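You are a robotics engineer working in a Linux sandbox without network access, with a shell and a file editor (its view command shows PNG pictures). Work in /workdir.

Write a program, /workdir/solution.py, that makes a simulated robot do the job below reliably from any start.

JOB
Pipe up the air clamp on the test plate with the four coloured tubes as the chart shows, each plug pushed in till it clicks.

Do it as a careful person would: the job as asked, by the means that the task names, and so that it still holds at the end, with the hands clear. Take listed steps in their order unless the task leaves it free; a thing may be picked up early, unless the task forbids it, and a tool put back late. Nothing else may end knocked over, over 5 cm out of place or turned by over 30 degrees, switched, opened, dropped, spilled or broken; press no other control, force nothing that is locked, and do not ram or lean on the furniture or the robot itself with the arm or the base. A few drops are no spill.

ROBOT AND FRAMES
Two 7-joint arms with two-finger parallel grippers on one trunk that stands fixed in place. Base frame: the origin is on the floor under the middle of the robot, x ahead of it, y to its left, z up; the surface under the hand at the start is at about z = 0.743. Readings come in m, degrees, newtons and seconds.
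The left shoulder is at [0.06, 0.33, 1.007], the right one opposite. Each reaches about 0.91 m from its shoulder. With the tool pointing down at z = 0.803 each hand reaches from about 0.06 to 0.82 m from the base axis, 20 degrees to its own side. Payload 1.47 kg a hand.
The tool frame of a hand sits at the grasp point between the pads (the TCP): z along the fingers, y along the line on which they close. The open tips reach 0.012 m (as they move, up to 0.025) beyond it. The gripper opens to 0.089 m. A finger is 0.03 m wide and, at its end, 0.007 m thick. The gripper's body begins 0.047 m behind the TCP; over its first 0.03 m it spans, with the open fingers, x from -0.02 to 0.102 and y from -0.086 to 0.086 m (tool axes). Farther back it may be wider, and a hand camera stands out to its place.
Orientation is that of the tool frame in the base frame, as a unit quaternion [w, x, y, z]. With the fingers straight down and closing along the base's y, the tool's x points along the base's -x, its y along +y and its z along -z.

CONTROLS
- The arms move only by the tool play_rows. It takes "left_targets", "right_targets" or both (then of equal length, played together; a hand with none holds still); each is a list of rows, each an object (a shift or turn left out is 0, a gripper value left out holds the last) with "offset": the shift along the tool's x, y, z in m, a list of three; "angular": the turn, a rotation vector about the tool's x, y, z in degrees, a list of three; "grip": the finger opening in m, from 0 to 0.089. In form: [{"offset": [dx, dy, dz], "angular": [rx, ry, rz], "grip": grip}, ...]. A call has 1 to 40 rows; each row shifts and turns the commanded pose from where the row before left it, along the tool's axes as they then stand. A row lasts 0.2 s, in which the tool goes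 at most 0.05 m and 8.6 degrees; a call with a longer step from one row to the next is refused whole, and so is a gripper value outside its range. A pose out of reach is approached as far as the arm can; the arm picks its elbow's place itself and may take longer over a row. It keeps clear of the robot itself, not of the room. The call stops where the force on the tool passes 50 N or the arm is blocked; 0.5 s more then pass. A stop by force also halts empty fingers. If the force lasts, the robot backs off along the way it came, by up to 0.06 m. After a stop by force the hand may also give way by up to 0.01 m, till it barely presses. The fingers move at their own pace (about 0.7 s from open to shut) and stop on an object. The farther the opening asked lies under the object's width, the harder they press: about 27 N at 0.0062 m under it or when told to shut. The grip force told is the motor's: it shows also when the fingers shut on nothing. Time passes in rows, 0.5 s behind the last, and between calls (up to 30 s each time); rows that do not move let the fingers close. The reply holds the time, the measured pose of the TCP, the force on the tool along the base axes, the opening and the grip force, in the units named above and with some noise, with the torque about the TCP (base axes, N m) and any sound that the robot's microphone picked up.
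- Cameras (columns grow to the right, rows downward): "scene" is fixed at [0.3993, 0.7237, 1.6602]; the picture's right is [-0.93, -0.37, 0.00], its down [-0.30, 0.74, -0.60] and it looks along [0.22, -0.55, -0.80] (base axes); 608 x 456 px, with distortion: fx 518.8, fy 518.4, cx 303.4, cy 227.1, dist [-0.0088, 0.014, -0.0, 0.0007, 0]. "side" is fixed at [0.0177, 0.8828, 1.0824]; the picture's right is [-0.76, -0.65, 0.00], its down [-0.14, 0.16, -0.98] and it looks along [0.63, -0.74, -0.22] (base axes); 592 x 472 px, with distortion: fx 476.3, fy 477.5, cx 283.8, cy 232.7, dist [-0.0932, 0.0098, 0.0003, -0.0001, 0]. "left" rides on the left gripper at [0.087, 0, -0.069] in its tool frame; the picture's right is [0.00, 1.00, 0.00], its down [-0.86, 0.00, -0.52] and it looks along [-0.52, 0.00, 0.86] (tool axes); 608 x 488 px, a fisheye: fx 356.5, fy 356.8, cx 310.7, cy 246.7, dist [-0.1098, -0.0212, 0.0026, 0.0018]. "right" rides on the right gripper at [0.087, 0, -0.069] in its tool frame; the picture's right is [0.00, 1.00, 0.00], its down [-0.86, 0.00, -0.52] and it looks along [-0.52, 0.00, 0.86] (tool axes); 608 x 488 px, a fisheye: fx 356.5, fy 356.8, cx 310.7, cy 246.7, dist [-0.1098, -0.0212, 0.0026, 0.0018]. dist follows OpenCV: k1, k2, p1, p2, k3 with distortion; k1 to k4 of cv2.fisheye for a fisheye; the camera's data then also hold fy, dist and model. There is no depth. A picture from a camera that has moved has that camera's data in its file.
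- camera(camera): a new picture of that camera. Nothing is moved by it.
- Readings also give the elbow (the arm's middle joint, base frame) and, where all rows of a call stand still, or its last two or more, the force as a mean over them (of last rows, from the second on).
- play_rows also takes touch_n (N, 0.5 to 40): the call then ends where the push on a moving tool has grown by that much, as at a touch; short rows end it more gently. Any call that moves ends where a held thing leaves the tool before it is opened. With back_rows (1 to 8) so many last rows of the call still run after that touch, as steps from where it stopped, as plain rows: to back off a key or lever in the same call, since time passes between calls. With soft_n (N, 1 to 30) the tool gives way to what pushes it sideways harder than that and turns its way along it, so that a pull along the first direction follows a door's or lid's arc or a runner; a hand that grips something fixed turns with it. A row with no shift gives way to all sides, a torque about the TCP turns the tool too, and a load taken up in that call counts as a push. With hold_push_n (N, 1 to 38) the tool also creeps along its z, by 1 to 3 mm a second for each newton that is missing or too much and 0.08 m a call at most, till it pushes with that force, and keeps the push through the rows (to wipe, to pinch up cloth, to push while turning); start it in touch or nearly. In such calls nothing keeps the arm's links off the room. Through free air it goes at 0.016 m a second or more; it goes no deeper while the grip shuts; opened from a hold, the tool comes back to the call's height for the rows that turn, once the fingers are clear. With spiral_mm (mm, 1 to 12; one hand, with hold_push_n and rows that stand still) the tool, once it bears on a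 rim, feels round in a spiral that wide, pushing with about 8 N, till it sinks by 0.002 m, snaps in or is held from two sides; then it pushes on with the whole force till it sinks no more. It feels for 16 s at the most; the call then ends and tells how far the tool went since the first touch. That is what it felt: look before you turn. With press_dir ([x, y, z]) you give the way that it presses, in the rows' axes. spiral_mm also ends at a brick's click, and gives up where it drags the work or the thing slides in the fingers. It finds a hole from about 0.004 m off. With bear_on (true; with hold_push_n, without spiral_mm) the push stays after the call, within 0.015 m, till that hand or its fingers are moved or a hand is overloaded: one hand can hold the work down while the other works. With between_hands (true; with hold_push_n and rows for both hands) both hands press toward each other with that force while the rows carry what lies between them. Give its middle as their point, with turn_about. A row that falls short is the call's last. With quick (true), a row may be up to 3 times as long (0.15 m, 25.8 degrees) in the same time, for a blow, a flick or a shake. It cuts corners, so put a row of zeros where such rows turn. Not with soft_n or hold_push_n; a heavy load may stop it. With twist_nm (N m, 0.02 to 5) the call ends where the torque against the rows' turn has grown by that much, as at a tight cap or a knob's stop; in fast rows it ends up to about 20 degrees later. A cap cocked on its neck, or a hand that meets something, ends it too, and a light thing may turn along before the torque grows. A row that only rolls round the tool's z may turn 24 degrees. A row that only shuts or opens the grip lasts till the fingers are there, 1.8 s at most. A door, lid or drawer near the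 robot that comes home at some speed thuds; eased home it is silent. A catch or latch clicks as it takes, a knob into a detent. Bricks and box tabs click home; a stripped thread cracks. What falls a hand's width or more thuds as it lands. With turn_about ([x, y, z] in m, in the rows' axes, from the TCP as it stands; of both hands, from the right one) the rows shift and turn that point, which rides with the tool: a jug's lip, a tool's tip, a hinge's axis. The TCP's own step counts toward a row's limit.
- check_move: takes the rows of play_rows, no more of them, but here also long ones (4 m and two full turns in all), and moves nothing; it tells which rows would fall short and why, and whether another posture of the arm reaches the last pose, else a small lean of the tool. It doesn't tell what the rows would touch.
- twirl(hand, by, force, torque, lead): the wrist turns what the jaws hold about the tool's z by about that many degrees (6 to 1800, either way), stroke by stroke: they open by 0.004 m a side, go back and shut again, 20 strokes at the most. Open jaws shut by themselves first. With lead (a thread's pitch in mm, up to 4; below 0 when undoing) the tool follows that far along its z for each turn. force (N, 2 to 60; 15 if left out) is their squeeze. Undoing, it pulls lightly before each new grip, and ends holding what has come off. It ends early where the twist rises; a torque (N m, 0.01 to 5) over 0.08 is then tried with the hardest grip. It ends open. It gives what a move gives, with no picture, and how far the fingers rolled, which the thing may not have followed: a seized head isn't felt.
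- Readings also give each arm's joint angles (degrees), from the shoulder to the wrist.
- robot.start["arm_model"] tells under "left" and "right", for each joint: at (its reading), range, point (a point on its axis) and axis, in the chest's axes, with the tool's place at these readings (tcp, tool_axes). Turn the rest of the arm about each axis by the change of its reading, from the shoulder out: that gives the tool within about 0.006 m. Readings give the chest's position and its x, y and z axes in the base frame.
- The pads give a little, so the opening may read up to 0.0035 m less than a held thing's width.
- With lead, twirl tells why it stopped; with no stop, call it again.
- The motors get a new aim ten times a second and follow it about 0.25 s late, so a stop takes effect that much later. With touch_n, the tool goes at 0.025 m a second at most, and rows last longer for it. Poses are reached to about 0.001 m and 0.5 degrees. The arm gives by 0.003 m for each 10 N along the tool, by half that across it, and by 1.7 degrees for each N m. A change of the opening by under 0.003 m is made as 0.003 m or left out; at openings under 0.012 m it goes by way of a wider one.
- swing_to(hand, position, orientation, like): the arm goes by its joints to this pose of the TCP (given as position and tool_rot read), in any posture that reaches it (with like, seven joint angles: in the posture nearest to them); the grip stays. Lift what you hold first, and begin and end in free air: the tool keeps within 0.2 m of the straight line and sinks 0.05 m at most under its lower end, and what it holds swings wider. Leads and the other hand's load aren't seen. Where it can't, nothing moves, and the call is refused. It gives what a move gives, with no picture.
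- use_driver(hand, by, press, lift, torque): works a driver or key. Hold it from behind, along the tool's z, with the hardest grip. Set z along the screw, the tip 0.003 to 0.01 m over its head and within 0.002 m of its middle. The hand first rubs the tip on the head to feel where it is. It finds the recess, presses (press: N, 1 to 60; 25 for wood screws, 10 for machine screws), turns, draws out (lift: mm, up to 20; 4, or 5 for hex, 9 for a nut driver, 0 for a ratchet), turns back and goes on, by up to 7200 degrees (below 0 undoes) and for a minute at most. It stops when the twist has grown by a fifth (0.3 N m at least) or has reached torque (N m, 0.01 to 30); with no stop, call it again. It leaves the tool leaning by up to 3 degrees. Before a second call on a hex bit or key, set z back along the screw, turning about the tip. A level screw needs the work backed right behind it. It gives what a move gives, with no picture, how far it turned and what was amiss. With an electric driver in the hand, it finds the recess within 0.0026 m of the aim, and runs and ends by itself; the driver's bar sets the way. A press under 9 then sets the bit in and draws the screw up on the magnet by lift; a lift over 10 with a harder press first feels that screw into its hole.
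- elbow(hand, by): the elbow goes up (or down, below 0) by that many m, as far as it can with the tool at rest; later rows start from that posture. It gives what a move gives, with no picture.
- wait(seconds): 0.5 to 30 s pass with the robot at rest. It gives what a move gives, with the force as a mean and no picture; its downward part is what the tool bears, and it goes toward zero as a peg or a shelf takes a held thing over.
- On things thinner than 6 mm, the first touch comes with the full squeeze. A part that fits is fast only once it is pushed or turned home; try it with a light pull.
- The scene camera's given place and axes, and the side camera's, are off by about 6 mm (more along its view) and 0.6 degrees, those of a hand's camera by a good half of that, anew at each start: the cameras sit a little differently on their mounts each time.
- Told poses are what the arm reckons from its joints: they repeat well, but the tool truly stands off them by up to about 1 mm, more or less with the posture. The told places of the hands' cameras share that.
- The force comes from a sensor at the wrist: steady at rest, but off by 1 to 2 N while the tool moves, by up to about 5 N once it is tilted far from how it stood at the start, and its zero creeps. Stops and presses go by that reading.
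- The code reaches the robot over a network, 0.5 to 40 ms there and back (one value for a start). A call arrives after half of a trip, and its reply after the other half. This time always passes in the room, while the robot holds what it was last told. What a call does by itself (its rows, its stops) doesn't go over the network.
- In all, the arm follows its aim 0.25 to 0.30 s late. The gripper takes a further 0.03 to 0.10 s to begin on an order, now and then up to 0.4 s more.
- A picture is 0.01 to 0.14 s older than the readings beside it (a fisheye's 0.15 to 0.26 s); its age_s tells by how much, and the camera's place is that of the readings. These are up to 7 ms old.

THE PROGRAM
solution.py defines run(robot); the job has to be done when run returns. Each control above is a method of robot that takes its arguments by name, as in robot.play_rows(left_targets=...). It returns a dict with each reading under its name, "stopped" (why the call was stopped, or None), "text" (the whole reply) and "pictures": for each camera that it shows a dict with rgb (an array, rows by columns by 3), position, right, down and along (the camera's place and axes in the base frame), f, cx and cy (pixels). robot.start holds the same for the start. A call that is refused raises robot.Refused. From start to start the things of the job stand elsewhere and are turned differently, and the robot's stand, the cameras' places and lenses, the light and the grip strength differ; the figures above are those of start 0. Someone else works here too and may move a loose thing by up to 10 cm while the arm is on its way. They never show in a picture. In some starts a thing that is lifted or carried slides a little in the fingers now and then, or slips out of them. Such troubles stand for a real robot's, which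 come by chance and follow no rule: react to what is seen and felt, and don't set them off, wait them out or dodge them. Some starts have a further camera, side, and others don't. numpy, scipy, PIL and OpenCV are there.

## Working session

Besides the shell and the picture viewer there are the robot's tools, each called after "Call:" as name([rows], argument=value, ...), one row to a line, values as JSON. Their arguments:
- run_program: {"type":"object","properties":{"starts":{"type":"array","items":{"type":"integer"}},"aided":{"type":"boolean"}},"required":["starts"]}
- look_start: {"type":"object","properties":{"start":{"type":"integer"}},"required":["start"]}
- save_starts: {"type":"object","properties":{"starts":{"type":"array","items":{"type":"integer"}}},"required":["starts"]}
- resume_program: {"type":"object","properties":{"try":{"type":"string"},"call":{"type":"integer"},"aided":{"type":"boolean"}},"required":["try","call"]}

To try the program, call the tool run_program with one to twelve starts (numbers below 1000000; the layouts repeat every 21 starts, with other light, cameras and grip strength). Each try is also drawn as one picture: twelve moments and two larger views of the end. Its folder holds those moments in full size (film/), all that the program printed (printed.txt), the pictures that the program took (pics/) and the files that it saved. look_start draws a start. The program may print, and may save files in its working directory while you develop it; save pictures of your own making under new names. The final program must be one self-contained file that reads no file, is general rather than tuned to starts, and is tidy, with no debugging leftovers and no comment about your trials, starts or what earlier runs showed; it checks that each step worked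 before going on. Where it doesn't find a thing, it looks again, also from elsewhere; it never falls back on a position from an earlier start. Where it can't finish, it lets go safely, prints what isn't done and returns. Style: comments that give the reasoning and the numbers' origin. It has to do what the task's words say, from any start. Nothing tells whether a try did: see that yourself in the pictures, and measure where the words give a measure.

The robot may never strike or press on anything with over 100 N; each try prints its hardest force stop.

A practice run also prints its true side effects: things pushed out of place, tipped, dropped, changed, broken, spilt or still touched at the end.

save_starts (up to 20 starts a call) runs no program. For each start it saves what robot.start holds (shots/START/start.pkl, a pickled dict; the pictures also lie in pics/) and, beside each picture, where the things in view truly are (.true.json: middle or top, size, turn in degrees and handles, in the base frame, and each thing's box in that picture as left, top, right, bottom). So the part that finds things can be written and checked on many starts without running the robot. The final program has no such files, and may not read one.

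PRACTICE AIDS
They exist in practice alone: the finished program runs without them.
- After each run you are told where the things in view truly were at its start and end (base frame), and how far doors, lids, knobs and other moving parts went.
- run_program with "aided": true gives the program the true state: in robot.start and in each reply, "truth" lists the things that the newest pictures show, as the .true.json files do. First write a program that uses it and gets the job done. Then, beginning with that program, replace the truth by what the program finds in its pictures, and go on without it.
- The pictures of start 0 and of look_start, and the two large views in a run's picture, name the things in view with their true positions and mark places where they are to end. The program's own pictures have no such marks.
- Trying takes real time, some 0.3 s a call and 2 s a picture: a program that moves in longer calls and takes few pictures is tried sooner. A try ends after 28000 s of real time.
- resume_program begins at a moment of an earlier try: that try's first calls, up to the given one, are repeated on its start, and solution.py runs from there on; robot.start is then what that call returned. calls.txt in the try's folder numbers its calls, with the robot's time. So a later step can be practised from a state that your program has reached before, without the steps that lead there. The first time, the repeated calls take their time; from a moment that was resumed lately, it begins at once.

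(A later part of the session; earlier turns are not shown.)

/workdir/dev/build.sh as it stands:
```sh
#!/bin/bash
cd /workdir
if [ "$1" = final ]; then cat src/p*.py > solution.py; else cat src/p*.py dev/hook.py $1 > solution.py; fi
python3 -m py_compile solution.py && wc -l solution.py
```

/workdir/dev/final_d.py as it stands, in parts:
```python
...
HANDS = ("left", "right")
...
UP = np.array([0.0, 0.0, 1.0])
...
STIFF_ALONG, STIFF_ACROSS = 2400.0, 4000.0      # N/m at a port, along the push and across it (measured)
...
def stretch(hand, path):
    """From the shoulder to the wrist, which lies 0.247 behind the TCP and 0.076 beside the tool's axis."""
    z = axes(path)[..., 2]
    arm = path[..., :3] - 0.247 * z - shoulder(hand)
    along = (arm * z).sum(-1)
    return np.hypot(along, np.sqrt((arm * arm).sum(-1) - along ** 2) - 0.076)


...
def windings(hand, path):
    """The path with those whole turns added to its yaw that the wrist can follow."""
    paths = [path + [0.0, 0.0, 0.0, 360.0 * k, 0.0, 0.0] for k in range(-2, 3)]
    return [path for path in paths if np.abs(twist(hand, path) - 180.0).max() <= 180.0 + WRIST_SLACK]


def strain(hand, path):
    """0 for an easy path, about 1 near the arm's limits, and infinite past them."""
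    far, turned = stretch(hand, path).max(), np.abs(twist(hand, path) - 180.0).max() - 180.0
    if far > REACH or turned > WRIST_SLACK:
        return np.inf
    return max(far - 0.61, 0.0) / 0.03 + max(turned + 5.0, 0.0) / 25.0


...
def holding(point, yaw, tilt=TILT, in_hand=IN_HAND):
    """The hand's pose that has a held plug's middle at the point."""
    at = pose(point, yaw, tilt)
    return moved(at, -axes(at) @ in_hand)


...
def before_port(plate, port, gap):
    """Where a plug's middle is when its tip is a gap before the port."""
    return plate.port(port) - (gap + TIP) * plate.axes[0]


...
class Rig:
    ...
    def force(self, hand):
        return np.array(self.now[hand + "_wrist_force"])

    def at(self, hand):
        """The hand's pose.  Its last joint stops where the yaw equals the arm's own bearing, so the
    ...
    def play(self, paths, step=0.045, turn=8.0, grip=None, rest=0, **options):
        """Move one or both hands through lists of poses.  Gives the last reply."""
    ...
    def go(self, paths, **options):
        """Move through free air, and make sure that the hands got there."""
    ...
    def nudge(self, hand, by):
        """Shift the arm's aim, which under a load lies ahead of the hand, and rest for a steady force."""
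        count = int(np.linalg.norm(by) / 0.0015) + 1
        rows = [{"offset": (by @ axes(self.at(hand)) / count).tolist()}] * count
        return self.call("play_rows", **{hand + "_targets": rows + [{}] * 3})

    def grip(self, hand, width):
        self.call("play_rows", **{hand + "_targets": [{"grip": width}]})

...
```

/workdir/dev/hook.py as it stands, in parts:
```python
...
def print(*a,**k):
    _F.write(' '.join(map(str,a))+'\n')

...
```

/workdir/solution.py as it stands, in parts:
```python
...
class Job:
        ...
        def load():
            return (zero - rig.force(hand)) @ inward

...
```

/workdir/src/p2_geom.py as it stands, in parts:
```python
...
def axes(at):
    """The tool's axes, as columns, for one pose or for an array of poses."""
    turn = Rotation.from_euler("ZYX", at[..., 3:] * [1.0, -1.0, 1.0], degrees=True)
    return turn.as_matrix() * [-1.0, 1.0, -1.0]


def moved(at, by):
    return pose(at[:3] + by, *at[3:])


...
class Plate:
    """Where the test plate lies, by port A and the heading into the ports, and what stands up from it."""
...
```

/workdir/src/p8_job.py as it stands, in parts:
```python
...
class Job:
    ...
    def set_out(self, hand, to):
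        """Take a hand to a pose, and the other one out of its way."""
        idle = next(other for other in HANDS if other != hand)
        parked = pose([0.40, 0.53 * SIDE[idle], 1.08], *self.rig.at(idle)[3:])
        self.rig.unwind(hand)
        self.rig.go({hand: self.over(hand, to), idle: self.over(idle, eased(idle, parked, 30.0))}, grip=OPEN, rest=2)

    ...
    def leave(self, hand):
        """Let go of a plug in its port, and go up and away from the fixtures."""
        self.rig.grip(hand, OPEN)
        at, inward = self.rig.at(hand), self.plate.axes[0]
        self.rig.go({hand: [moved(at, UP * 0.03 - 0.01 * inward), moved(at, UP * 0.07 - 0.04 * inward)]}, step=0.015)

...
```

```bash
cd /workdir; cat src/p6_rig.py; for s in 433 434 438 440; do echo == $s; grep -n camera runs/043_start$s/calls.txt | tail -9 | tr '\n' ';'; echo; done
```

```text
# ---------------------------------------------------------------- moving the arms
class Trouble(Exception):
    """A step did not work; the message says how."""


def rows_along(path, step, turn):
    """Rows for play_rows that lead through a list of poses, with no row longer than step or turn."""
    poses = [path[0]]
    for a, b in zip(path, path[1:]):
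        n = int(max(np.linalg.norm(b[:3] - a[:3]) / step, np.linalg.norm(b[3:] - a[3:]) / turn)) + 1
        poses += [a + (b - a) * (k + 1) / n for k in range(n)]
    return [{"offset": ((b[:3] - a[:3]) @ axes(a)).tolist(),
             "angular": Rotation.from_matrix(axes(a).T @ axes(b)).as_rotvec(degrees=True).tolist()}
            for a, b in zip(poses, poses[1:])]


class Rig:
    """The two arms, with their latest readings."""

    def __init__(self, robot):
        self.robot, self.now = robot, dict(robot.start)
        self.seats, self.mounts = {}, {hand: np.zeros(6) for hand in HANDS}
        self.sounds = []

    def call(self, tool, **arguments):
        try:
            reply = getattr(self.robot, tool)(**arguments)
        except self.robot.Refused as refusal:
            raise Trouble(f"{tool} was refused: {refusal}") from refusal
        self.now.update(reply)
        self.sounds += [line for line in reply["text"].splitlines() if line.startswith("heard")]
        return reply

    def heard(self, sound, forget=True):
        """Whether the microphone has picked up this sound since it was last forgotten."""
        found = any(sound in line for line in self.sounds)
        if forget:
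            self.sounds = [line.replace(sound, "") for line in self.sounds]
        return found

    def width(self, hand):
        return self.now[hand + "_width"]

    def force(self, hand):
        return np.array(self.now[hand + "_wrist_force"])

    def at(self, hand):
        """The hand's pose.  Its last joint stops where the yaw equals the arm's own bearing, so the
        yaw is counted from there: 0 to 360 degrees more than that bearing."""
        point, (w, x, y, z) = np.array(self.now[hand + "_position"]), self.now[hand + "_tool_rot"]
        turn = Rotation.from_matrix(Rotation.from_quat([x, y, z, w]).as_matrix() * [-1.0, 1.0, -1.0])
        yaw, pitch, roll = turn.as_euler("ZYX", degrees=True)
        near = bearing(point - shoulder(hand)) + 180.0 + SIDE[hand] * self.now[hand + "_joint angles"][6]
        return pose(point, near + wrap(yaw - near), -pitch, roll)

    def wound(self, hand, to):
        """The pose, wound the way that is nearest to how the wrist stands."""
        now = self.at(hand)[3]
        return min(windings(hand, to[None]), key=lambda path: abs(path[0, 3] - now))[0]

    def play(self, paths, step=0.045, turn=8.0, grip=None, rest=0, **options):
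        """Move one or both hands through lists of poses.  Gives the last reply."""
        rows = {hand: rows_along([self.at(hand), *path], step, turn) for hand, path in paths.items()}
        count = max(map(len, rows.values())) + rest
        for hand in rows:
            rows[hand] += [{}] * (count - len(rows[hand]))
            if grip is not None:
                rows[hand][0]["grip"] = grip
        for k in range(0, count, 40):
            reply = self.call("play_rows", **{hand + "_targets": rows[hand][k:k + 40] for hand in rows}, **options)
            if reply["stopped"]:
                break
        return reply

    def go(self, paths, **options):
        """Move through free air, and make sure that the hands got there."""
        for _ in range(2):
            reply = self.play(paths, **options)
            if reply["stopped"]:
                raise Trouble("a move was stopped: " + reply["stopped"])
            errors = np.abs([self.at(hand) - path[-1] for hand, path in paths.items()])
            if errors[:, :3].max() < 0.006 and errors[:, 3:].max() < 2.5:
                return
            paths = {hand: path[-1:] for hand, path in paths.items()}
        raise Trouble("a pose was out of reach")

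    def settle(self, hand, to):
        """The joints stick by a millimetre or two: step again until the reading agrees."""
        for _ in range(3):
            if np.linalg.norm(self.at(hand)[:3] - to[:3]) < 0.0005:
                break
            self.go({hand: [to]}, step=0.012)

    def nudge(self, hand, by):
        """Shift the arm's aim, which under a load lies ahead of the hand, and rest for a steady force."""
        count = int(np.linalg.norm(by) / 0.0015) + 1
        rows = [{"offset": (by @ axes(self.at(hand)) / count).tolist()}] * count
        return self.call("play_rows", **{hand + "_targets": rows + [{}] * 3})

    def grip(self, hand, width):
        self.call("play_rows", **{hand + "_targets": [{"grip": width}]})

    def unwind(self, hand):
        """Reaching out from near the shoulder can leave the upper arm or the forearm turned half round,
        near their joints' stops.  Swing them back, well above the bench, with the hand where it is."""
        joints = self.now[hand + "_joint angles"]
        if abs(joints[2]) < 70.0 and abs(joints[4]) < 100.0 and joints[5] > 0.0:
            return
        if self.at(hand)[2] < TRAVEL_Z + 0.05:
            self.play({hand: [moved(self.at(hand), UP * (TRAVEL_Z + 0.08 - self.at(hand)[2]))]})
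        at = self.at(hand)
        turned = twist(hand, at) if joints[5] > 0.0 else twist(hand, at) % 360.0
        like = [-SIDE[hand] * bearing(at[:3] - shoulder(hand)), 10.0, 0.0, joints[3], 0.0, abs(joints[5]),
                float(np.clip(SIDE[hand] * (turned - 180.0), -170.0, 170.0))]
        with contextlib.suppress(Trouble):      # the rows may well do without it
            self.call("swing_to", hand=hand, position=at[:3].tolist(), orientation=self.now[hand + "_tool_rot"], like=like)

    def look(self, hand):
        """A picture; the hand has to have been still for 0.3 s, as a fisheye's picture is that old."""
        picture = self.call("camera", camera=hand)["pictures"][hand]
        seat = self.seats.setdefault(hand, camera_seat(picture, self.at(hand)))
        return View(hand, picture, self.at(hand), self.width(hand), seat, self.mounts[hand])
== 433
288:288 526.4 s camera;290:290 532.2 s camera;293:293 535.2 s camera;302:302 551.7 s camera;326:326 588.1 s camera;327:327 588.1 s camera;329:329 591.8 s camera;348:348 629.6 s camera;349:349 629.7 s camera;
== 434
361:361 606.8 s camera;363:363 613.4 s camera;366:366 616.4 s camera;375:375 632.9 s camera;392:392 659.4 s camera;393:393 659.4 s camera;395:395 662.9 s camera;413:413 698.1 s camera;414:414 698.1 s camera;
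== 438
302:302 582.4 s camera;305:305 585.5 s camera;313:313 599.0 s camera;333:333 628.6 s camera;334:334 628.7 s camera;336:336 632.0 s camera;357:357 678.7 s camera;376:376 721.8 s camera;377:377 721.9 s camera;
== 440
328:328 583.5 s camera;330:330 589.8 s camera;333:333 592.9 s camera;343:343 610.1 s camera;360:360 636.4 s camera;361:361 636.4 s camera;364:364 647.7 s camera;382:382 685.2 s camera;383:383 685.2 s camera;
```

```bash
cd /workdir; cat > dev/probe.py <<'EOF'
def run(robot):
    for cam in ("left", "right"):
        r = robot.camera(camera=cam)
        for t in r.get("truth", []):
            if "plug" in str(t.get("name", "")):
                print(cam, {k: v for k, v in t.items() if k in ("name", "middle", "turn", "size")})
EOF
cp dev/probe.py solution.py; python3 -c "
import json,glob
f=glob.glob('shots/*/pics/*right.true.json')[0]; print(json.dumps(json.load(open(f)))[:900])"
```

```text
{"time_s": 0.0, "things": [{"name": "yellow air tube", "centre": [0.52, -0.118, 0.753], "corners": [[0.528, 0.021, 0.752], [0.497, -0.255, 0.752], [0.497, -0.255, 0.752], [0.528, 0.021, 0.752]], "top_z": 0.755, "box": [215, 207, 467, 245]}, {"name": "yellow plug", "centre": [0.531, 0.039, 0.752], "size": [0.013, 0.013, 0.042], "yaw": -9.0, "tilt": 90, "foot_top_z": [0.745, 0.76], "box": [464, 231, 494, 245]}, {"name": "yellow plug", "centre": [0.496, -0.274, 0.752], "size": [0.013, 0.013, 0.042], "yaw": 177.0, "tilt": 90, "foot_top_z": [0.745, 0.76], "box": [178, 202, 217, 217]}, {"name": "blue air tube", "centre": [0.603, 0.178, 0.75], "corners": [[0.585, 0.321, 0.752], [0.585, 0.321, 0.752], [0.598, 0.035, 0.752], [0.598, 0.035, 0.752]], "top_z": 0.753, "box": [467, 267, 595, 298]}, {"name": "blue plug", "centre": [0.584, 0.339, 0.752], "size": [0.013, 0.013, 0.042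], "yaw": 4.0, "tilt"
```

Call:
resume_program(try="043_start438", call=334, aided=true)

```text
start 438: the program ran to its end; ended at 629 s after 2 calls; force stops 0; side effects: none; picture: runs/044_start438/film.png
truly, at the start (base frame, m): yellow air tube middle [0.611, -0.133, 0.75]; yellow plug middle [0.647, 0.019, 0.752], turned -16.0 degrees; yellow plug middle [0.553, -0.28, 0.752], turned 162.0 degrees; blue air tube middle [0.581, 0.234, 0.75]; blue plug middle [0.563, 0.395, 0.752], turned 3.0 degrees; blue plug middle [0.576, 0.071, 0.752], turned -179.0 degrees; red air tube middle [0.681, -0.107, 0.75]; red plug middle [0.682, 0.125, 0.752], turned -1.0 degrees; red plug middle [0.656, -0.338, 0.752], turned 172.0 degrees; green air tube middle [0.633, 0.29, 0.75]; green plug middle [0.608, 0.446, 0.752], turned 6.0 degrees; green plug middle [0.635, 0.133, 0.752], turned -176.0 degrees
truly, at the end (base frame, m): yellow air tube middle [0.619, 0.331, 0.785]; yellow plug middle [0.701, 0.275, 0.79], turned -91.0 degrees; yellow plug middle [0.702, 0.39, 0.79], turned -83.0 degrees; blue air tube middle [0.618, 0.162, 0.782]; blue plug middle [0.702, 0.1, 0.79], turned -78.0 degrees; blue plug middle [0.702, 0.225, 0.79], turned 117.0 degrees; red air tube middle [0.612, -0.11, 0.778]; red plug middle [0.702, 0.05, 0.79], turned -89.0 degrees; red plug middle [0.702, -0.269, 0.79], turned -100.0 degrees; green air tube middle [0.621, -0.059, 0.777]; green plug middle [0.702, 0.0, 0.79], turned -56.0 degrees; green plug middle [0.702, -0.111, 0.79], turned 96.0 degrees; piping chart middle [0.933, -0.077, 0.873], turned -88.0 degrees
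left {'name': 'yellow plug', 'size': [0.013, 0.013, 0.042]}
left {'name': 'yellow plug', 'size': [0.013, 0.013, 0.042]}
left {'name': 'blue plug', 'size': [0.013, 0.013, 0.042]}
left {'name': 'blue plug', 'size': [0.013, 0.013, 0.042]}
left {'name': 'red plug', 'size': [0.013, 0.013, 0.042]}
left {'name': 'red plug', 'size': [0.013, 0.013, 0.042]}
left {'name': 'green plug', 'size': [0.013, 0.013, 0.042]}
left {'name': 'green plug', 'size': [0.013, 0.013, 0.042]}
right {'name': 'yellow plug', 'size': [0.013, 0.013, 0.042]}
right {'name': 'yellow plug', 'size': [0.013, 0.013, 0.042]}
right {'name': 'blue plug', 'size': [0.013, 0.013, 0.042]}
right {'name': 'blue plug', 'size': [0.013, 0.013, 0.042]}
right {'name': 'red plug', 'size': [0.013, 0.013, 0.042]}
right {'name': 'red plug', 'size': [0.013, 0.013, 0.042]}
right {'name': 'green plug', 'size': [0.013, 0.013, 0.042]}
right {'name': 'green plug', 'size': [0.013, 0.013, 0.042]}
```

```bash
cd /workdir; cat dev/e20.py; echo ------; cat src/p1_head.py; sed -n 1,40p runs/041_start349/printed.txt; grep -n "pressing" -A32 runs/041_start349/dbg.txt | tail -60 | cut -c1-230
```

```text
def run(robot):
    import builtins
    builtins.print(robot.start.get('stopped'))
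    builtins.print('\n'.join(l for l in robot.start['text'].split('\n') if not l.startswith(('right','chest')))[:1200])
    robot.camera(camera='left')
------
"""Pipe up the air clamp: four tubes, eight push-in plugs."""
import contextlib
import itertools

import cv2
import numpy as np
from scipy.optimize import least_squares
from scipy.spatial.transform import Rotation

HANDS = ("left", "right")
SIDE = {"left": 1.0, "right": -1.0}
UP = np.array([0.0, 0.0, 1.0])

# ---------------------------------------------------------------- the work
# All sizes are in metres, measured in calibrated hand-camera pictures.  The plate's frame has its
# origin in port A; u points into the ports, v to the left along their row, and w up.
COLOURS = {"yellow": 52.0, "blue": -145.0, "red": 5.0, "green": 135.0}     # each with its hue on the chart
PORT_V = {"M": 0.340, "G": 0.225, "OUT": 0.175, "P": 0.050, "A": 0.0, "B": -0.050,
          "REAR": -0.161, "NOSE": -0.319}
PORT_Z = 0.790          # first guess of the ports' height; the survey measures it
PLATE_W = -0.0440       # the plate's top
TABLE_W = -0.0500       # the bench under the 6 mm plate
PLATE = (-0.210, 0.090, -0.500, 0.500, TABLE_W, PLATE_W)      # boxes: from and to in u, v and w
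RIM = (*PLATE[:4], -0.090, PLATE_W - 0.003)                   # what fingers must miss when they go lower
BENCH = (-0.310, 0.450, -0.650, 0.650, -0.090, TABLE_W)
FIXTURES = np.array([
    (0.000, 0.042, 0.319, 0.361, PLATE_W, 0.032),       # gauge block
    (0.004, 0.034, 0.306, 0.374, 0.032, 0.104),         # its dial
    (0.000, 0.060, 0.153, 0.247, PLATE_W, 0.032),       # regulator
    (0.006, 0.054, 0.177, 0.223, 0.032, 0.078),         # its knob
    (0.060, 0.125, 0.190, 0.210, PLATE_W, 0.012),       # its supply pipe
    (0.000, 0.040, -0.072, 0.072, PLATE_W, 0.032),      # valve
    (0.002, 0.038, -0.062, 0.062, 0.032, 0.062),        # its solenoid and silencers
    (0.000, 0.062, -0.338, -0.142, PLATE_W, 0.036),     # clamp cylinder
    (-0.002, 0.064, -0.384, -0.338, -0.034, 0.034),     # its rod and pad
    (0.120, 0.400, -0.360, 0.360, TABLE_W, 0.080),      # wherever the leaning chart may stand
    (0.160, 0.400, -0.360, 0.360, 0.080, 0.225)])

# A plug's parts as rings: distance along its axis from its middle, and radius.
TUBE_R, PLUG_R, COLLAR_FACE, TIP = 0.003, 0.0065, 0.009, 0.021
STUB = ((-0.031, TUBE_R), (-0.020, TUBE_R))                           # the tube's end and the sleeve
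SLEEVE = ((-0.020, 0.005), (-0.0185, 0.0062), (0.002, 0.0062))        # have the tube's colour,
COLLAR = ((0.002, 0.0056), (COLLAR_FACE, 0.0056))                     # collar and stem are brass
STEM = ((COLLAR_FACE, 0.0026), (0.0195, 0.0026), (TIP, 0.0015))
SPAN = {"yellow": 0.315, "blue": 0.323, "red": 0.465, "green": 0.315}  # plug to plug, lying straight

# ---------------------------------------------------------------- the hands
STIFF_ALONG, STIFF_ACROSS = 2400.0, 4000.0      # N/m at a port, along the push and across it (measured)
OPEN = 0.026            # jaws 6.5 mm wider than a plug on each side
FINGERTIP = 0.025       # how far the fingers reach past the TCP at that opening
GRIPPER = np.array([                                    # boxes in the tool's x, y and z, jaws at OPEN
    (-0.016, 0.016, 0.013, 0.020, 0.012, FINGERTIP), (-0.016, 0.016, -0.020, -0.013, 0.012, FINGERTIP),
    (-0.016, 0.016, 0.013, 0.028, -0.020, 0.012), (-0.016, 0.016, -0.028, -0.013, -0.020, 0.012),
    (-0.019, 0.019, 0.013, 0.040, -0.030, -0.008), (-0.019, 0.019, -0.040, -0.013, -0.030, -0.008),
    (-0.019, 0.019, 0.020, 0.066, -0.060, -0.024), (-0.019, 0.019, -0.066, -0.020, -0.060, -0.024),
    (-0.024, 0.037, -0.052, 0.052, -0.155, -0.046),     # body
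    (-0.058, -0.030, -0.018, 0.018, -0.127, -0.085),    # block on its front
    (0.037, 0.112, -0.020, 0.020, -0.125, -0.064),      # camera
    (-0.045, 0.045, -0.045, 0.045, -0.270, -0.155)])    # wrist
the chart shows yellow from M to G, blue from OUT to P, red from A to NOSE, green from B to REAR
INJECT lost G
pressing G again
INJECT lost M
pressing M again
  that failed: a move was stopped: stopped in row 5 (left hand): the held thing left the tool; the commanded pose is now the measured one
INJECT depth A
INJECT lost B
pressing B again
  that failed: injected loss
INJECT lost REAR
pressing REAR again
INJECT depth P
lost M -1.0
lost G 0.0
lost P 0.0
lost OUT 0.2
lost A 0.1
lost NOSE -1.1
lost B -0.8
lost REAR 1.6
pressing REAR again
lost M 0.1
lost G -0.0
lost P -0.4
lost OUT 0.2
lost A -0.1
lost NOSE 0.0
lost B -0.2
lost REAR 0.0
done: all eight plugs clicked in

392-   t588.8 play r [0.6328, -0.211, 0.8103, 360.1, 5.3, -0.1] w0.0128 F[-0.2, 0.6, -0.4] J[6, 30, 6, 105, -7, 40, -164]  
393-   t591.0 play r [0.6343, -0.2108, 0.8105, 360.0, 4.7, -0.2] w0.0128 F[-12.5, -1.2, 4.9] J[6, 30, 6, 104, -7, 41, -164]  
394-   t592.5 play r [0.6383, -0.2109, 0.8104, 360.1, 4.8, -0.2] w0.0128 F[-8.6, -0.3, 1.9] J[6, 31, 6, 103, -7, 42, -164]  ['heard: snap']
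395-   t594.1 play r [0.6388, -0.211, 0.8106, 360.1, 4.6, -0.1] w0.0128 F[-9.6, -0.1, 1.1] J[6, 31, 6, 103, -6, 42, -164]  
396-   t595.5 play r [0.6389, -0.211, 0.8106, 360.1, 4.4, -0.2] w0.0128 F[-13.6, -0.7, 2.6] J[6, 31, 6, 103, -6, 42, -164]  
397-   t597.4 play r [0.6387, -0.2111, 0.8105, 360.2, 4.8, -0.0] w0.0128 F[-0.8, 2.4, -8.0] J[6, 31, 6, 103, -6, 42, -164]  
398-   t599.0 play r [0.6387, -0.2111, 0.8104, 360.1, 5.0, -0.1] w0.0128 F[-0.5, 0.9, -4.4] J[6, 31, 6, 104, -7, 41, -164]  
399-   t600.0 play r [0.6387, -0.2109, 0.8122, 359.8, 5.2, 0.0] w0.0260 F[0.2, 0.3, -0.5] J[6, 30, 6, 104, -7, 41, -164]  
400-   t601.9 play r [0.5977, -0.2108, 0.881, 359.8, 5.4, 0.0] w0.0260 F[0.5, 0.0, -0.5] J[5, 17, 8, 111, -5, 46, -164]  
401-   t605.3 play l [0.5406, 0.15, 1.0409, 0.1, -12.2, 0.1] w0.0260 F[-0.1, -0.4, -0.7] J[-33, 40, 79, 79, -30, 100, -137] r [0.5404, -0.2493, 1.0407, 357.7, -12.1, 0.1] w0.0260 F[0.0, 0.7, 0.5] J[2, 12, 8, 88, 1, 92, -168]  
402-   [pic 61 left  t=605.3]
403-   [pic 62 right  t=605.3]
404-left hand: blue plug at [0.519 0.325 0.753] to OUT
405-   t608.2 swin l [0.5406, 0.1502, 1.0413, 0.2, -12.1, 0.0] w0.0260 F[-0.9, -0.2, -0.6] J[14, 17, 6, 81, 2, 93, -160]  
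406-   t611.9 play l [0.409, 0.3297, 0.9401, 87.7, -0.0, 0.2] w0.0260 F[-0.2, -0.4, -0.7] J[0, -22, 0, 143, 0, 59, -92] r [0.3992, -0.5295, 1.0799, 299.2, -12.1, -0.0] w0.0260 F[0.7, 0.9, -0.3] J[-19, -8, -13, 105, 4, 93, -152]  
407-   [pic 63 left  t=611.9]
408-   t613.4 play l [0.5193, 0.313, 0.9475, 88.0, 5.0, 0.2] w0.0260 F[-0.1, 0.3, -0.8] J[1, 0, 4, 121, -6, 60, -85]  
409-   t615.1 play l [0.5186, 0.3132, 0.8181, 87.5, 4.6, -0.3] w0.0260 F[-0.3, -0.1, -0.8] J[1, 11, 3, 130, -8, 39, -82]  
410-   [pic 64 left  t=615.1]
411-hold blue plug at [0.519 0.325 0.753] 88 0 0.88
412-   t616.5 play l [0.5196, 0.3138, 0.7933, 87.5, 4.9, 0.0] w0.0260 F[-0.7, -0.4, -0.3] J[1, 15, 3, 130, -10, 35, -81]  
413-   t617.2 play l [0.5186, 0.3132, 0.7848, 88.0, 4.9, 0.0] w0.0260 F[-0.7, -0.6, -1.3] J[1, 16, 2, 131, -10, 34, -80]  
414-   t619.9 play l [0.5186, 0.3131, 0.7727, 88.0, 4.9, 0.0] w0.0260 F[-0.5, -0.5, -0.2] J[1, 18, 2, 131, -11, 32, -80] stopped in row 10 (left hand): the force on the tool changed by as much as was a 
415-   t621.1 play l [0.5187, 0.3131, 0.7727, 88.0, 4.6, 0.3] w0.0128 F[-0.7, -0.4, -0.5] J[1, 18, 3, 130, -10, 33, -80]  
416-   t622.2 play l [0.5184, 0.3138, 0.8124, 87.5, 4.7, -0.2] w0.0128 F[-0.4, -0.3, -0.9] J[0, 12, 3, 130, -9, 38, -82]  
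417-   t634.9 play l [0.5222, 0.3129, 1.1163, 87.8, 4.9, -0.1] w0.0128 F[-0.4, 0.0, -1.4] J[0, -2, 4, 95, -5, 87, -87]  
--
491:pressing REAR again
492-   t733.8 swin r [0.5397, -0.2495, 1.0399, 357.2, -12.1, 0.1] w0.0256 F[0.0, 0.4, 0.3] J[7, 12, 2, 89, 2, 91, -169]  
493-   t737.2 play l [0.3993, 0.5295, 1.08, 60.5, -12.0, -0.3] w0.0260 F[-0.8, -0.5, -0.7] J[-27, -8, -6, 105, 5, 93, -153] r [0.5921, -0.2101, 0.8713, 360.1, 5.2, 0.1] w0.0256 F[0.1, -0.2, -0.6] J[9, 17, 4, 113, -3, 45, -165]  
494-   [pic 73 right  t=737.2]
495-   t738.6 play r [0.634, -0.2113, 0.8394, 360.1, 5.2, 0.1] w0.0256 F[0.4, 0.1, -0.1] J[9, 27, 4, 104, -4, 44, -166]  
496-   t741.2 play r [0.6319, -0.2104, 0.811, 359.9, 4.9, -0.1] w0.0256 F[0.0, -0.1, -0.3] J[11, 30, 2, 105, -3, 40, -166]  
497-   t742.1 play r [0.6316, -0.2106, 0.8108, 359.8, 4.9, -0.1] w0.0128 F[-1.1, -0.6, -0.2] J[11, 30, 2, 105, -3, 40, -166]  
498-   t744.3 play r [0.632, -0.2106, 0.8109, 359.8, 4.1, -0.3] w0.0128 F[-13.5, -2.1, 5.0] J[11, 30, 2, 104, -3, 42, -166]  
499-   t745.9 play r [0.6323, -0.2107, 0.8108, 359.9, 3.7, -0.3] w0.0128 F[-17.7, -1.8, 5.8] J[10, 30, 2, 104, -3, 43, -166]  
500-   t747.4 play r [0.6323, -0.2105, 0.8107, 359.9, 3.4, -0.3] w0.0128 F[-19.6, -1.8, 4.1] J[10, 31, 2, 103, -3, 43, -166]  
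501-   t750.6 play r [0.6332, -0.2104, 0.8105, 359.7, 3.6, -0.6] w0.0128 F[-17.7, -1.8, 3.3] J[10, 31, 2, 103, -3, 43, -165]  
502-   t752.0 play r [0.6333, -0.2104, 0.8105, 359.7, 3.4, -0.4] w0.0128 F[-18.4, -1.4, 2.2] J[10, 31, 2, 103, -3, 43, -165]  
503-   t755.1 play r [0.634, -0.2108, 0.8099, 360.0, 3.2, -0.6] w0.0128 F[-14.8, 0.0, -0.6] J[10, 31, 2, 102, -3, 44, -166]  
504-   t756.7 play r [0.6341, -0.2107, 0.8099, 359.9, 3.1, -0.5] w0.0128 F[-18.3, -0.3, 1.0] J[10, 31, 2, 102, -3, 44, -166]  
505-   t759.9 play r [0.6357, -0.2109, 0.81, 359.9, 3.4, -0.2] w0.0128 F[-16.0, -0.6, -0.3] J[10, 31, 3, 102, -3, 43, -166]  
506-   t761.2 play r [0.6358, -0.2108, 0.8101, 359.9, 3.3, -0.2] w0.0128 F[-18.7, -0.9, 1.0] J[10, 31, 3, 102, -3, 44, -166]  
507-   t764.4 play r [0.6369, -0.2108, 0.8091, 360.1, 3.0, -0.1] w0.0128 F[-14.4, -0.4, -1.4] J[9, 32, 3, 102, -4, 44, -166]  
508-   t766.6 play r [0.6366, -0.2108, 0.8088, 360.0, 3.6, 0.0] w0.0128 F[-2.6, 0.6, -7.4] J[9, 31, 3, 102, -4, 43, -166]  
509-   t768.1 play r [0.6365, -0.2106, 0.8087, 359.8, 3.9, -0.3] w0.0128 F[-2.3, 1.1, -7.3] J[9, 31, 3, 103, -4, 42, -165]  
510-   t769.5 play r [0.6368, -0.2106, 0.809, 359.8, 3.8, -0.3] w0.0256 F[0.2, -0.2, -0.3] J[9, 31, 3, 103, -4, 43, -165]  
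511-   t771.5 play r [0.5963, -0.212, 0.8823, 359.8, 4.7, -0.3] w0.0256 F[0.1, 0.0, -0.5] J[9, 17, 4, 111, -4, 48, -165]  
512-   t774.9 play l [0.5408, 0.1504, 1.0389, 0.2, -12.3, 0.1] w0.0260 F[-0.6, -0.3, -0.2] J[3, 18, 20, 81, -2, 93, -158] r [0.5398, -0.2498, 1.0401, 357.4, -11.8, 0.3] w0.0256 F[-0.1, 0.5, 0.2] J[5, 12, 4, 89, 2, 91, -169]  
513-   [pic 74 left  t=774.9]
514-   [pic 75 right  t=774.9]
515-lost M 0.1
516-lost G -0.0
517-lost P -0.4
518-lost OUT 0.2
519-lost A -0.1
520-lost NOSE 0.0
521-lost B -0.2
522-lost REAR 0.0
523-done: all eight plugs clicked in
```

```bash
cd /workdir; cat > dev/e22.py <<'EOF'

# pull test on re-pressed and ordinary plugs, from the end of a try (aided)
def run(robot):
    import builtins
    job=Job(robot); rig=job.rig
    plate=job.plate=Plate(np.array([0.7106,0.05,0.790]),0.0); inward=plate.axes[0]
    def show(tag):
        seen={}
        for cam in HANDS:
            for t in robot.camera(camera=cam).get('truth',[]):
                if 'plug' in t['name']: seen[round(t['centre'][1],2)]=(t['centre'],t['tilt'],t['foot_top_z'])
        builtins.print(tag,*[f"\n   {v}" for k,v in sorted(seen.items())])
    show('end')
    for port in ('B','P','M','REAR'):
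        grasp = holding(before_port(plate, port, -0.010), plate.yaw)
        hand, path = min(((hand, path) for hand in HANDS for path in windings(hand, grasp[None])), key=lambda way: strain(*way) + stretch(*way)[0])
        grasp, back = path[0], moved(path[0], UP * 0.06 - 0.04 * inward)
        job.set_out(hand, back); zero=rig.force(hand)
        rig.go({hand: [moved(grasp, UP * 0.03)]}, step=0.015)
        rig.play({hand: [grasp]}, step=0.003, touch_n=4.0); rig.grip(hand,0.0); x0=rig.at(hand)[0]; log=[]
        for k in range(14):
            rig.nudge(hand,-0.001*inward+(rig.force(hand)-zero)*[0,1,1]/STIFF_ACROSS)
            log.append((round(1000*(x0-rig.at(hand)[0]),1),round(float((rig.force(hand)-zero)[0]),1)))
            if x0-rig.at(hand)[0]>0.003: break
        builtins.print(port,'pull (mm,N)',[(float(a),b) for a,b in log],rig.sounds); rig.sounds=[]
        rig.nudge(hand,(rig.force(hand)-zero)/STIFF_ALONG); job.leave(hand)
EOF
dev/build.sh dev/e22.py; grep -n "class Plate" -A22 src/p3_ports.py src/p2_geom.py | head -40
```

```text
1698 solution.py
src/p2_geom.py:54:class Plate:
src/p2_geom.py-55-    """Where the test plate lies, by port A and the heading into the ports, and what stands up from it."""
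src/p2_geom.py-56-
src/p2_geom.py-57-    def __init__(self, origin, yaw):
src/p2_geom.py-58-        self.origin, self.yaw = np.array(origin, float), float(yaw)
src/p2_geom.py-59-        self.axes = np.array([heading(yaw), heading(yaw + 90.0), UP])
src/p2_geom.py-60-        self.obstacles = FIXTURES
src/p2_geom.py-61-
src/p2_geom.py-62-    def set_plugs(self, ports):
src/p2_geom.py-63-        """The plugs in these ports are in the hands' way too, and so are the first 50 mm of their tubes,
src/p2_geom.py-64-        which sag just enough for the knuckles to pass over them."""
src/p2_geom.py-65-        boxes = np.array([(-0.030, 0.0, -PLUG_R, PLUG_R, -PLUG_R, PLUG_R), (-0.080, -0.030, -TUBE_R, TUBE_R, -0.012, 0.0)])
src/p2_geom.py-66-        self.obstacles = np.vstack([FIXTURES, *[boxes + PORT_V[name] * np.array([0, 0, 1, 1, 0, 0]) for name in ports]])
src/p2_geom.py-67-
src/p2_geom.py-68-    def to_base(self, uvw):
src/p2_geom.py-69-        return self.origin + np.asarray(uvw, float) @ self.axes
src/p2_geom.py-70-
src/p2_geom.py-71-    def to_plate(self, xyz):
src/p2_geom.py-72-        return (np.asarray(xyz, float) - self.origin) @ self.axes.T
src/p2_geom.py-73-
src/p2_geom.py-74-    def port(self, name):
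src/p2_geom.py-75-        return self.to_base([0.0, PORT_V[name], 0.0])
src/p2_geom.py-76-
```

Call:
resume_program(try="043_start438", call=377, aided=true)

```text
start 438: the program ran to its end; ended at 826 s after 62 calls; force stops 0; side effects: none; picture: runs/045_start438/film.png
truly, at the start (base frame, m): yellow air tube middle [0.611, -0.133, 0.75]; yellow plug middle [0.647, 0.019, 0.752], turned -16.0 degrees; yellow plug middle [0.553, -0.28, 0.752], turned 162.0 degrees; blue air tube middle [0.581, 0.234, 0.75]; blue plug middle [0.563, 0.395, 0.752], turned 3.0 degrees; blue plug middle [0.576, 0.071, 0.752], turned -179.0 degrees; red air tube middle [0.681, -0.107, 0.75]; red plug middle [0.682, 0.125, 0.752], turned -1.0 degrees; red plug middle [0.656, -0.338, 0.752], turned 172.0 degrees; green air tube middle [0.633, 0.29, 0.75]; green plug middle [0.608, 0.446, 0.752], turned 6.0 degrees; green plug middle [0.635, 0.133, 0.752], turned -176.0 degrees
truly, at the end (base frame, m): yellow air tube middle [0.617, 0.331, 0.784]; yellow plug middle [0.701, 0.275, 0.79], turned -90.0 degrees; yellow plug middle [0.698, 0.39, 0.79], turned -100.0 degrees; blue air tube middle [0.614, 0.165, 0.779]; blue plug middle [0.695, 0.101, 0.789], turned -21.0 degrees; blue plug middle [0.702, 0.225, 0.79], turned 116.0 degrees; red air tube middle [0.612, -0.11, 0.778]; red plug middle [0.702, 0.05, 0.79], turned -89.0 degrees; red plug middle [0.702, -0.269, 0.79], turned -100.0 degrees; green air tube middle [0.618, -0.059, 0.775]; green plug middle [0.698, 0.0, 0.789], turned -58.0 degrees; green plug middle [0.699, -0.111, 0.79], turned 98.0 degrees; piping chart middle [0.933, -0.077, 0.873], turned -88.0 degrees
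end 
   ([0.702, -0.269, 0.79], 90, [0.783, 0.797]) 
   ([0.702, -0.111, 0.79], 90, [0.783, 0.797]) 
   ([0.701, 0.0, 0.789], 92, [0.782, 0.797]) 
   ([0.702, 0.05, 0.79], 90, [0.782, 0.798]) 
   ([0.702, 0.1, 0.79], 90, [0.783, 0.797]) 
   ([0.702, 0.225, 0.79], 91, [0.783, 0.797]) 
   ([0.701, 0.275, 0.79], 90, [0.783, 0.797]) 
   ([0.702, 0.39, 0.79], 92, [0.782, 0.798])
B pull (mm,N) [(0.1, 2.1), (0.1, 5.2), (0.1, 5.3), (0.2, 8.5), (0.2, 8.4), (1.0, 8.5), (1.8, 8.9), (2.7, 9.1), (3.6, 9.2)] []
P pull (mm,N) [(0.1, 2.6), (0.1, 3.2), (0.2, 5.7), (0.5, 8.8), (2.0, 8.7), (2.5, 8.9), (6.9, 2.1)] []
M pull (mm,N) [(0.0, 2.5), (0.0, 3.9), (0.1, 6.5), (0.2, 8.8), (1.6, 8.9), (2.5, 9.0), (3.6, 8.8)] []
REAR pull (mm,N) [(0.0, 0.2), (0.1, 2.9), (0.2, 6.4), (0.2, 8.6), (1.2, 9.3), (2.8, 9.1), (3.4, 9.2)] []
```

```bash
cd /workdir; dev/build.sh final; cmp solution.py dev/final_d.py && cmp solution.py runs/043_start438/solution.py && echo "identical to the tested file"; grep -nE "open\(|pickle|truth|\.json|imwrite|savez|TODO|debug|start [0-9]|trial|earlier run" solution.py; python3 -m pyflakes solution.py 2>&1 | head; cat src/p2_geom.py src/p3_ports.py
```

```text
1617 solution.py
identical to the tested file
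python3.13: No module named pyflakes


# ---------------------------------------------------------------- geometry
def unit(v):
    return v / np.linalg.norm(v, axis=-1, keepdims=True)


def wrap(degrees):
    return (degrees + 180.0) % 360.0 - 180.0


def heading(yaw, pitch=0.0):
    a, b = np.radians([yaw, pitch])
    return np.array([np.cos(a) * np.cos(b), np.sin(a) * np.cos(b), np.sin(b)])


def bearing(v):
    return np.degrees(np.arctan2(v[1], v[0]))


def pose(point, yaw, tilt=0.0, roll=0.0):
    """A hand's pose: TCP, then yaw (the way the tool's -x points, which is the way the camera looks
    and a held plug points), tilt (fingers forward) and roll, in degrees.  Yaw is not wrapped."""
    return np.array([*point, yaw, tilt, roll], float)


def axes(at):
    """The tool's axes, as columns, for one pose or for an array of poses."""
    turn = Rotation.from_euler("ZYX", at[..., 3:] * [1.0, -1.0, 1.0], degrees=True)
    return turn.as_matrix() * [-1.0, 1.0, -1.0]


def moved(at, by):
    return pose(at[:3] + by, *at[3:])


def skin(box, step=0.008):
    """Points on the faces of a box."""
    ticks = [np.linspace(a, b, int((b - a) / step) + 2) for a, b in np.reshape(box, (3, 2))]
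    points = np.stack(np.meshgrid(*ticks), -1).reshape(-1, 3)
    return points[((points == box[0::2]) | (points == box[1::2])).any(1)]


def box_distance(points, boxes):
    """How far each point is from the nearest box; below 0 inside one."""
    boxes = np.reshape(boxes, (-1, 6))
    out = np.maximum(boxes[:, 0::2] - points[..., None, :], points[..., None, :] - boxes[:, 1::2])
    return (np.linalg.norm(np.maximum(out, 0.0), axis=-1) + np.minimum(out.max(-1), 0.0)).min(-1)


GRIPPER_SKIN = [skin(box) for box in GRIPPER]


class Plate:
    """Where the test plate lies, by port A and the heading into the ports, and what stands up from it."""

    def __init__(self, origin, yaw):
        self.origin, self.yaw = np.array(origin, float), float(yaw)
        self.axes = np.array([heading(yaw), heading(yaw + 90.0), UP])
        self.obstacles = FIXTURES

    def set_plugs(self, ports):
        """The plugs in these ports are in the hands' way too, and so are the first 50 mm of their tubes,
        which sag just enough for the knuckles to pass over them."""
        boxes = np.array([(-0.030, 0.0, -PLUG_R, PLUG_R, -PLUG_R, PLUG_R), (-0.080, -0.030, -TUBE_R, TUBE_R, -0.012, 0.0)])
        self.obstacles = np.vstack([FIXTURES, *[boxes + PORT_V[name] * np.array([0, 0, 1, 1, 0, 0]) for name in ports]])

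    def to_base(self, uvw):
        return self.origin + np.asarray(uvw, float) @ self.axes

    def to_plate(self, xyz):
        return (np.asarray(xyz, float) - self.origin) @ self.axes.T

    def port(self, name):
        return self.to_base([0.0, PORT_V[name], 0.0])

    def floor(self, xyz):
        """The height of what lies under a point: the plate or the bench."""
        u, v, _ = np.moveaxis(self.to_plate(xyz), -1, 0)
        on_plate = (u > PLATE[0]) & (u < PLATE[1]) & (np.abs(v) < PLATE[3])
        return self.origin[2] + np.where(on_plate, PLATE_W, TABLE_W)

    def clearance(self, at, boxes, opening=OPEN):
        """How near the hand comes to the boxes at this pose."""
        fingers = np.vstack(GRIPPER_SKIN[:8])
        fingers[:, 1] += np.sign(fingers[:, 1]) * (opening - OPEN) / 2.0
        return box_distance(self.to_plate(at[:3] + np.vstack([fingers, *GRIPPER_SKIN[8:]]) @ axes(at).T), boxes).min()


def camera_seat(picture, at):
    """The place and axes of a hand's camera in the tool frame, as a picture's data give them."""
    told = Rotation.from_matrix(np.array([picture["right"], picture["down"], picture["along"]]).T)
    return (picture["position"] - at[:3]) @ axes(at), axes(at).T @ told.as_matrix()


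class View:
    """One picture of a hand's fisheye, with the hand's pose at that moment."""

    def __init__(self, hand, picture, at, opening, seat, mount):
        self.hand, self.at, self.opening, self.rgb = hand, at, opening, picture["rgb"]
        self.focal = np.array([picture["f"], picture["fy"]])
        self.centre = np.array([picture["cx"], picture["cy"]])
        self.dist = np.array(picture["dist"], float)
        # The camera is placed from the hand's reading and its seat on the hand, so that what it
        # shows agrees with where the fingers go.
        self.told_place, self.told_axes = at[:3] + axes(at) @ seat[0], axes(at) @ seat[1]
        self.set_mount(mount)

    def set_mount(self, mount):
        """Allow for how the camera really sits: off its seat by a shift and a turn in its own axes."""
        self.place = self.told_place + self.told_axes @ mount[:3]
        self.axes = self.told_axes @ Rotation.from_rotvec(mount[3:]).as_matrix()

    def project(self, points):
        q = (np.asarray(points) - self.place) @ self.axes
        r = np.hypot(q[..., 0], q[..., 1]) + 1e-12
        angle = np.minimum(np.arctan2(r, q[..., 2]), 1.3)   # the lens model folds back farther out
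        bent = angle * (1.0 + angle ** 2 * np.polyval(self.dist[::-1], angle ** 2))
        return q[..., :2] * (bent / r)[..., None] * self.focal + self.centre

    def rays(self, pixels):
        xy = (np.asarray(pixels, float) - self.centre) / self.focal
        bent = np.linalg.norm(xy, axis=-1) + 1e-12
        angle = bent.copy()
        for _ in range(8):
            angle = np.minimum(bent / (1.0 + angle ** 2 * np.polyval(self.dist[::-1], angle ** 2)), 1.3)
        q = np.concatenate([xy * (np.sin(angle) / bent)[..., None], np.cos(angle)[..., None]], -1)
        return q @ self.axes.T

    def on_plane(self, pixels, point, normal):
        d = self.rays(pixels)
        return self.place + d * (((point - self.place) @ normal) / (d @ normal))[..., None]

    def flatten(self, image, corner, across, down, shape):
        """The picture as it would look painted on a plane: one pixel per step across and down."""
        coarse = 8      # the lens bends so slowly that every eighth point is enough to compute
        rows, cols = [(np.arange(n // coarse + 3) - 0.5) * coarse - 0.5 for n in shape]
        grid = self.project(corner + rows[:, None, None] * down + cols[:, None] * across)
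        grid = cv2.resize(grid.astype(np.float32), None, fx=coarse, fy=coarse)
        grid = grid[coarse:coarse + shape[0], coarse:coarse + shape[1]]
        return cv2.remap(image, grid, None, cv2.INTER_LINEAR)


# ---------------------------------------------------------------- finding the ports
def brassiness(view):
    """Yellow against blue, as a ratio, so that shade and exposure drop out."""
    rgb = view.rgb.astype(np.float32)
    return np.log((rgb[..., 0] + rgb[..., 1] + 16.0) / (2.0 * rgb[..., 2] + 16.0))


def ring_match(view, middle, yaw, half_width, half_height, step):
    """How well a port's brass ring (a hexagon of 16.4 mm round one of 10 mm) matches at each point
    of an upright patch.  Gives the scores and a function from their indices to points."""
    k = int(0.011 / step)
    y, z = np.abs(np.mgrid[-k:k + 1, -k:k + 1][::-1]) * step
    size = np.maximum(z, 0.5 * z + 0.866 * y)
    pixel = np.linalg.norm(middle - view.place) / view.focal[0]
    ring = cv2.GaussianBlur(((size > 0.005) & (size < 0.0082)).astype(np.float32), (0, 0),
                            np.clip(pixel, 0.0005, 0.0012) / step)
    across, down = heading(yaw - 90.0) * step, -UP * step
    cols, rows = int(half_width / step), int(half_height / step)
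    patch = view.flatten(brassiness(view), middle - (cols + k) * across - (rows + k) * down,
                         across, down, (2 * (rows + k) + 1, 2 * (cols + k) + 1))
    score = cv2.matchTemplate(patch, ring, cv2.TM_CCOEFF_NORMED)
    # Brass stands out from steel or paint by about 1 in this measure: ignore fainter patterns.
    contrast = cv2.matchTemplate(patch, ring, cv2.TM_CCOEFF) / (ring.var() * ring.size)
    score[contrast < 0.2] = 0.0
    return score, lambda i, j: middle + np.multiply.outer(j - cols, across) + np.multiply.outer(i - rows, down)


def peak(score):
    """The highest score and its row and column, to a fraction; the score is 0 if it lies on the border."""
    i, j = np.unravel_index(score.argmax(), score.shape)
    if not (0 < i < score.shape[0] - 1 and 0 < j < score.shape[1] - 1):
        return 0.0, i, j
    di, dj = [0.5 * (a - c) / (a - 2.0 * b + c) for a, b, c in (score[i - 1:i + 2, j], score[i, j - 1:j + 2])]
    return score[i, j], i + di, j + dj


def see_port(view, point, yaw, within):
    """The pixel of the empty port that lies within some distance of the point, or None."""
    score, place = ring_match(view, point, yaw, within, within, 0.00025)
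    best, i, j = peak(score)
    return view.project(place(i, j)) if best > 0.82 else None


def see_fingertip(view, side):
    """Find a black fingertip on the plane of its face that is turned to the camera.  Gives the score,
    the corner between its pad's face and its end, and that corner's pixel."""
    step, x, y, z = 0.00025, *axes(view.at).T
    corner = view.at[:3] + 0.015 * x + side * view.opening / 2.0 * y + 0.0235 * z
    along, out = np.mgrid[-28:29, -14:43] * step
    finger = ((out > 0.002) & (out < 0.007) & (along < 0.0)) | ((out > 0.0) & (out < 0.004) & (along < -0.0025))
    pattern = cv2.GaussianBlur(1.0 - finger.astype(np.float32), (0, 0), 1.5)
    across, down, slack = side * y * step, z * step, 72        # it may be 18 mm off on this slanting plane
    patch = view.flatten(np.log(view.rgb.astype(np.float32).sum(2) + 60.0), corner - (14 + slack) * across
                         - (28 + slack) * down, across, down, (57 + 2 * slack, 57 + 2 * slack))
    best, i, j = peak(cv2.matchTemplate(patch, pattern, cv2.TM_CCOEFF_NORMED))
    return best, corner, view.project(corner + (j - slack) * across + (i - slack) * down)


def find_plate(views):
    """Look for brass rings on upright planes across the bench, then for the ports' spacing in them."""
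    spots = []
    for view, x in itertools.product(views, np.arange(0.52, 0.90, 0.03)):
        score, place = ring_match(view, np.array([x, view.place[1], PORT_Z]), 0.0, 0.35, 0.022, 0.001)
        i, j = np.nonzero((score > 0.7) & (score == cv2.dilate(score, np.ones((15, 15), np.uint8))))
        points = view.on_plane(view.project(place(i, j)), UP * PORT_Z, UP)
        spots += zip(score[i, j], points)
    rings, weights = [], []
    for score, point in sorted(spots, key=lambda spot: -spot[0]):
        if len(rings) < 30 and all(np.linalg.norm(point - other) > 0.015 for other in rings):
            rings.append(point)
            weights.append(score)
    best, plate = 3.6, None     # five of the eight ports at least
    for a, b in itertools.permutations(rings, 2):
        yaw = wrap(bearing(a - b) - 90.0)
        for va, vb in itertools.combinations(PORT_V.values(), 2):
            if abs(yaw) < 35.0 and va - vb > 0.1 and abs(np.linalg.norm(a - b) - (va - vb)) < 0.012:
                guess = Plate((a + b - heading(yaw + 90.0) * (va + vb)) / 2.0, yaw)
                gaps = np.linalg.norm([rings - guess.port(name) for name in PORT_V], axis=2)
                fit = (np.array(weights) * np.maximum(1.0 - (gaps / 0.02) ** 2, 0.0)).max(1).sum()
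                if fit > best:
                    best, plate = fit, guess
    return plate


def adjust(views, plate, mounts, within):
    """Fit the plate's pose and both cameras' mounts to all sightings of ports in the views, and to the
    clearest sighting of each fingertip, which ties a camera to its hand just where the plugs are held."""
    ports, fingertips = [], []
    for view in views:
        pixels = {name: see_port(view, plate.port(name), plate.yaw, within) for name in PORT_V}
        names = [name for name in PORT_V if pixels[name] is not None]
        if names:
            ports.append((view, names, np.array([pixels[name] for name in names])))
    for hand, side in itertools.product(HANDS, (1.0, -1.0)):
        score, corner, pixel, view = max(((*see_fingertip(view, side), view) for view in views if view.hand == hand),
                                         key=lambda sighting: sighting[0])
        if score > 0.85:
            fingertips.append((view, corner, pixel))

    def unpack(x):
        fitted = dict(zip(HANDS, x[4:].reshape(2, 6)))
        for view in views:
            view.set_mount(fitted[view.hand])
        return Plate(x[:3], np.degrees(x[3])), fitted

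    def misfit(x):
        # Each error is divided by its likely size: half a pixel for a port, less for a fingertip, which
        # no error of the arm enters; for a mount some 3 mm (more along the view) and 0.35 degrees.
        fitted = unpack(x)[0]
        errors = [(view.project([fitted.port(name) for name in names]) - pixels).ravel() / 0.5 for view, names, pixels in ports]
        errors += [(view.project(corner) - pixel) / 0.15 for view, corner, pixel in fingertips]
        return np.concatenate(errors + [x[4:] / np.tile([0.003, 0.003, 0.005, 0.006, 0.006, 0.006], 2)])

    start = np.r_[plate.origin, np.radians(plate.yaw), mounts["left"], mounts["right"]]
    fit = least_squares(misfit, start, x_scale=1e-3, loss="soft_l1", f_scale=2.0)
    counts = {hand: sum(len(names) for view, names, _ in ports if view.hand == hand) for hand in HANDS}
    return (*unpack(fit.x), counts)
```

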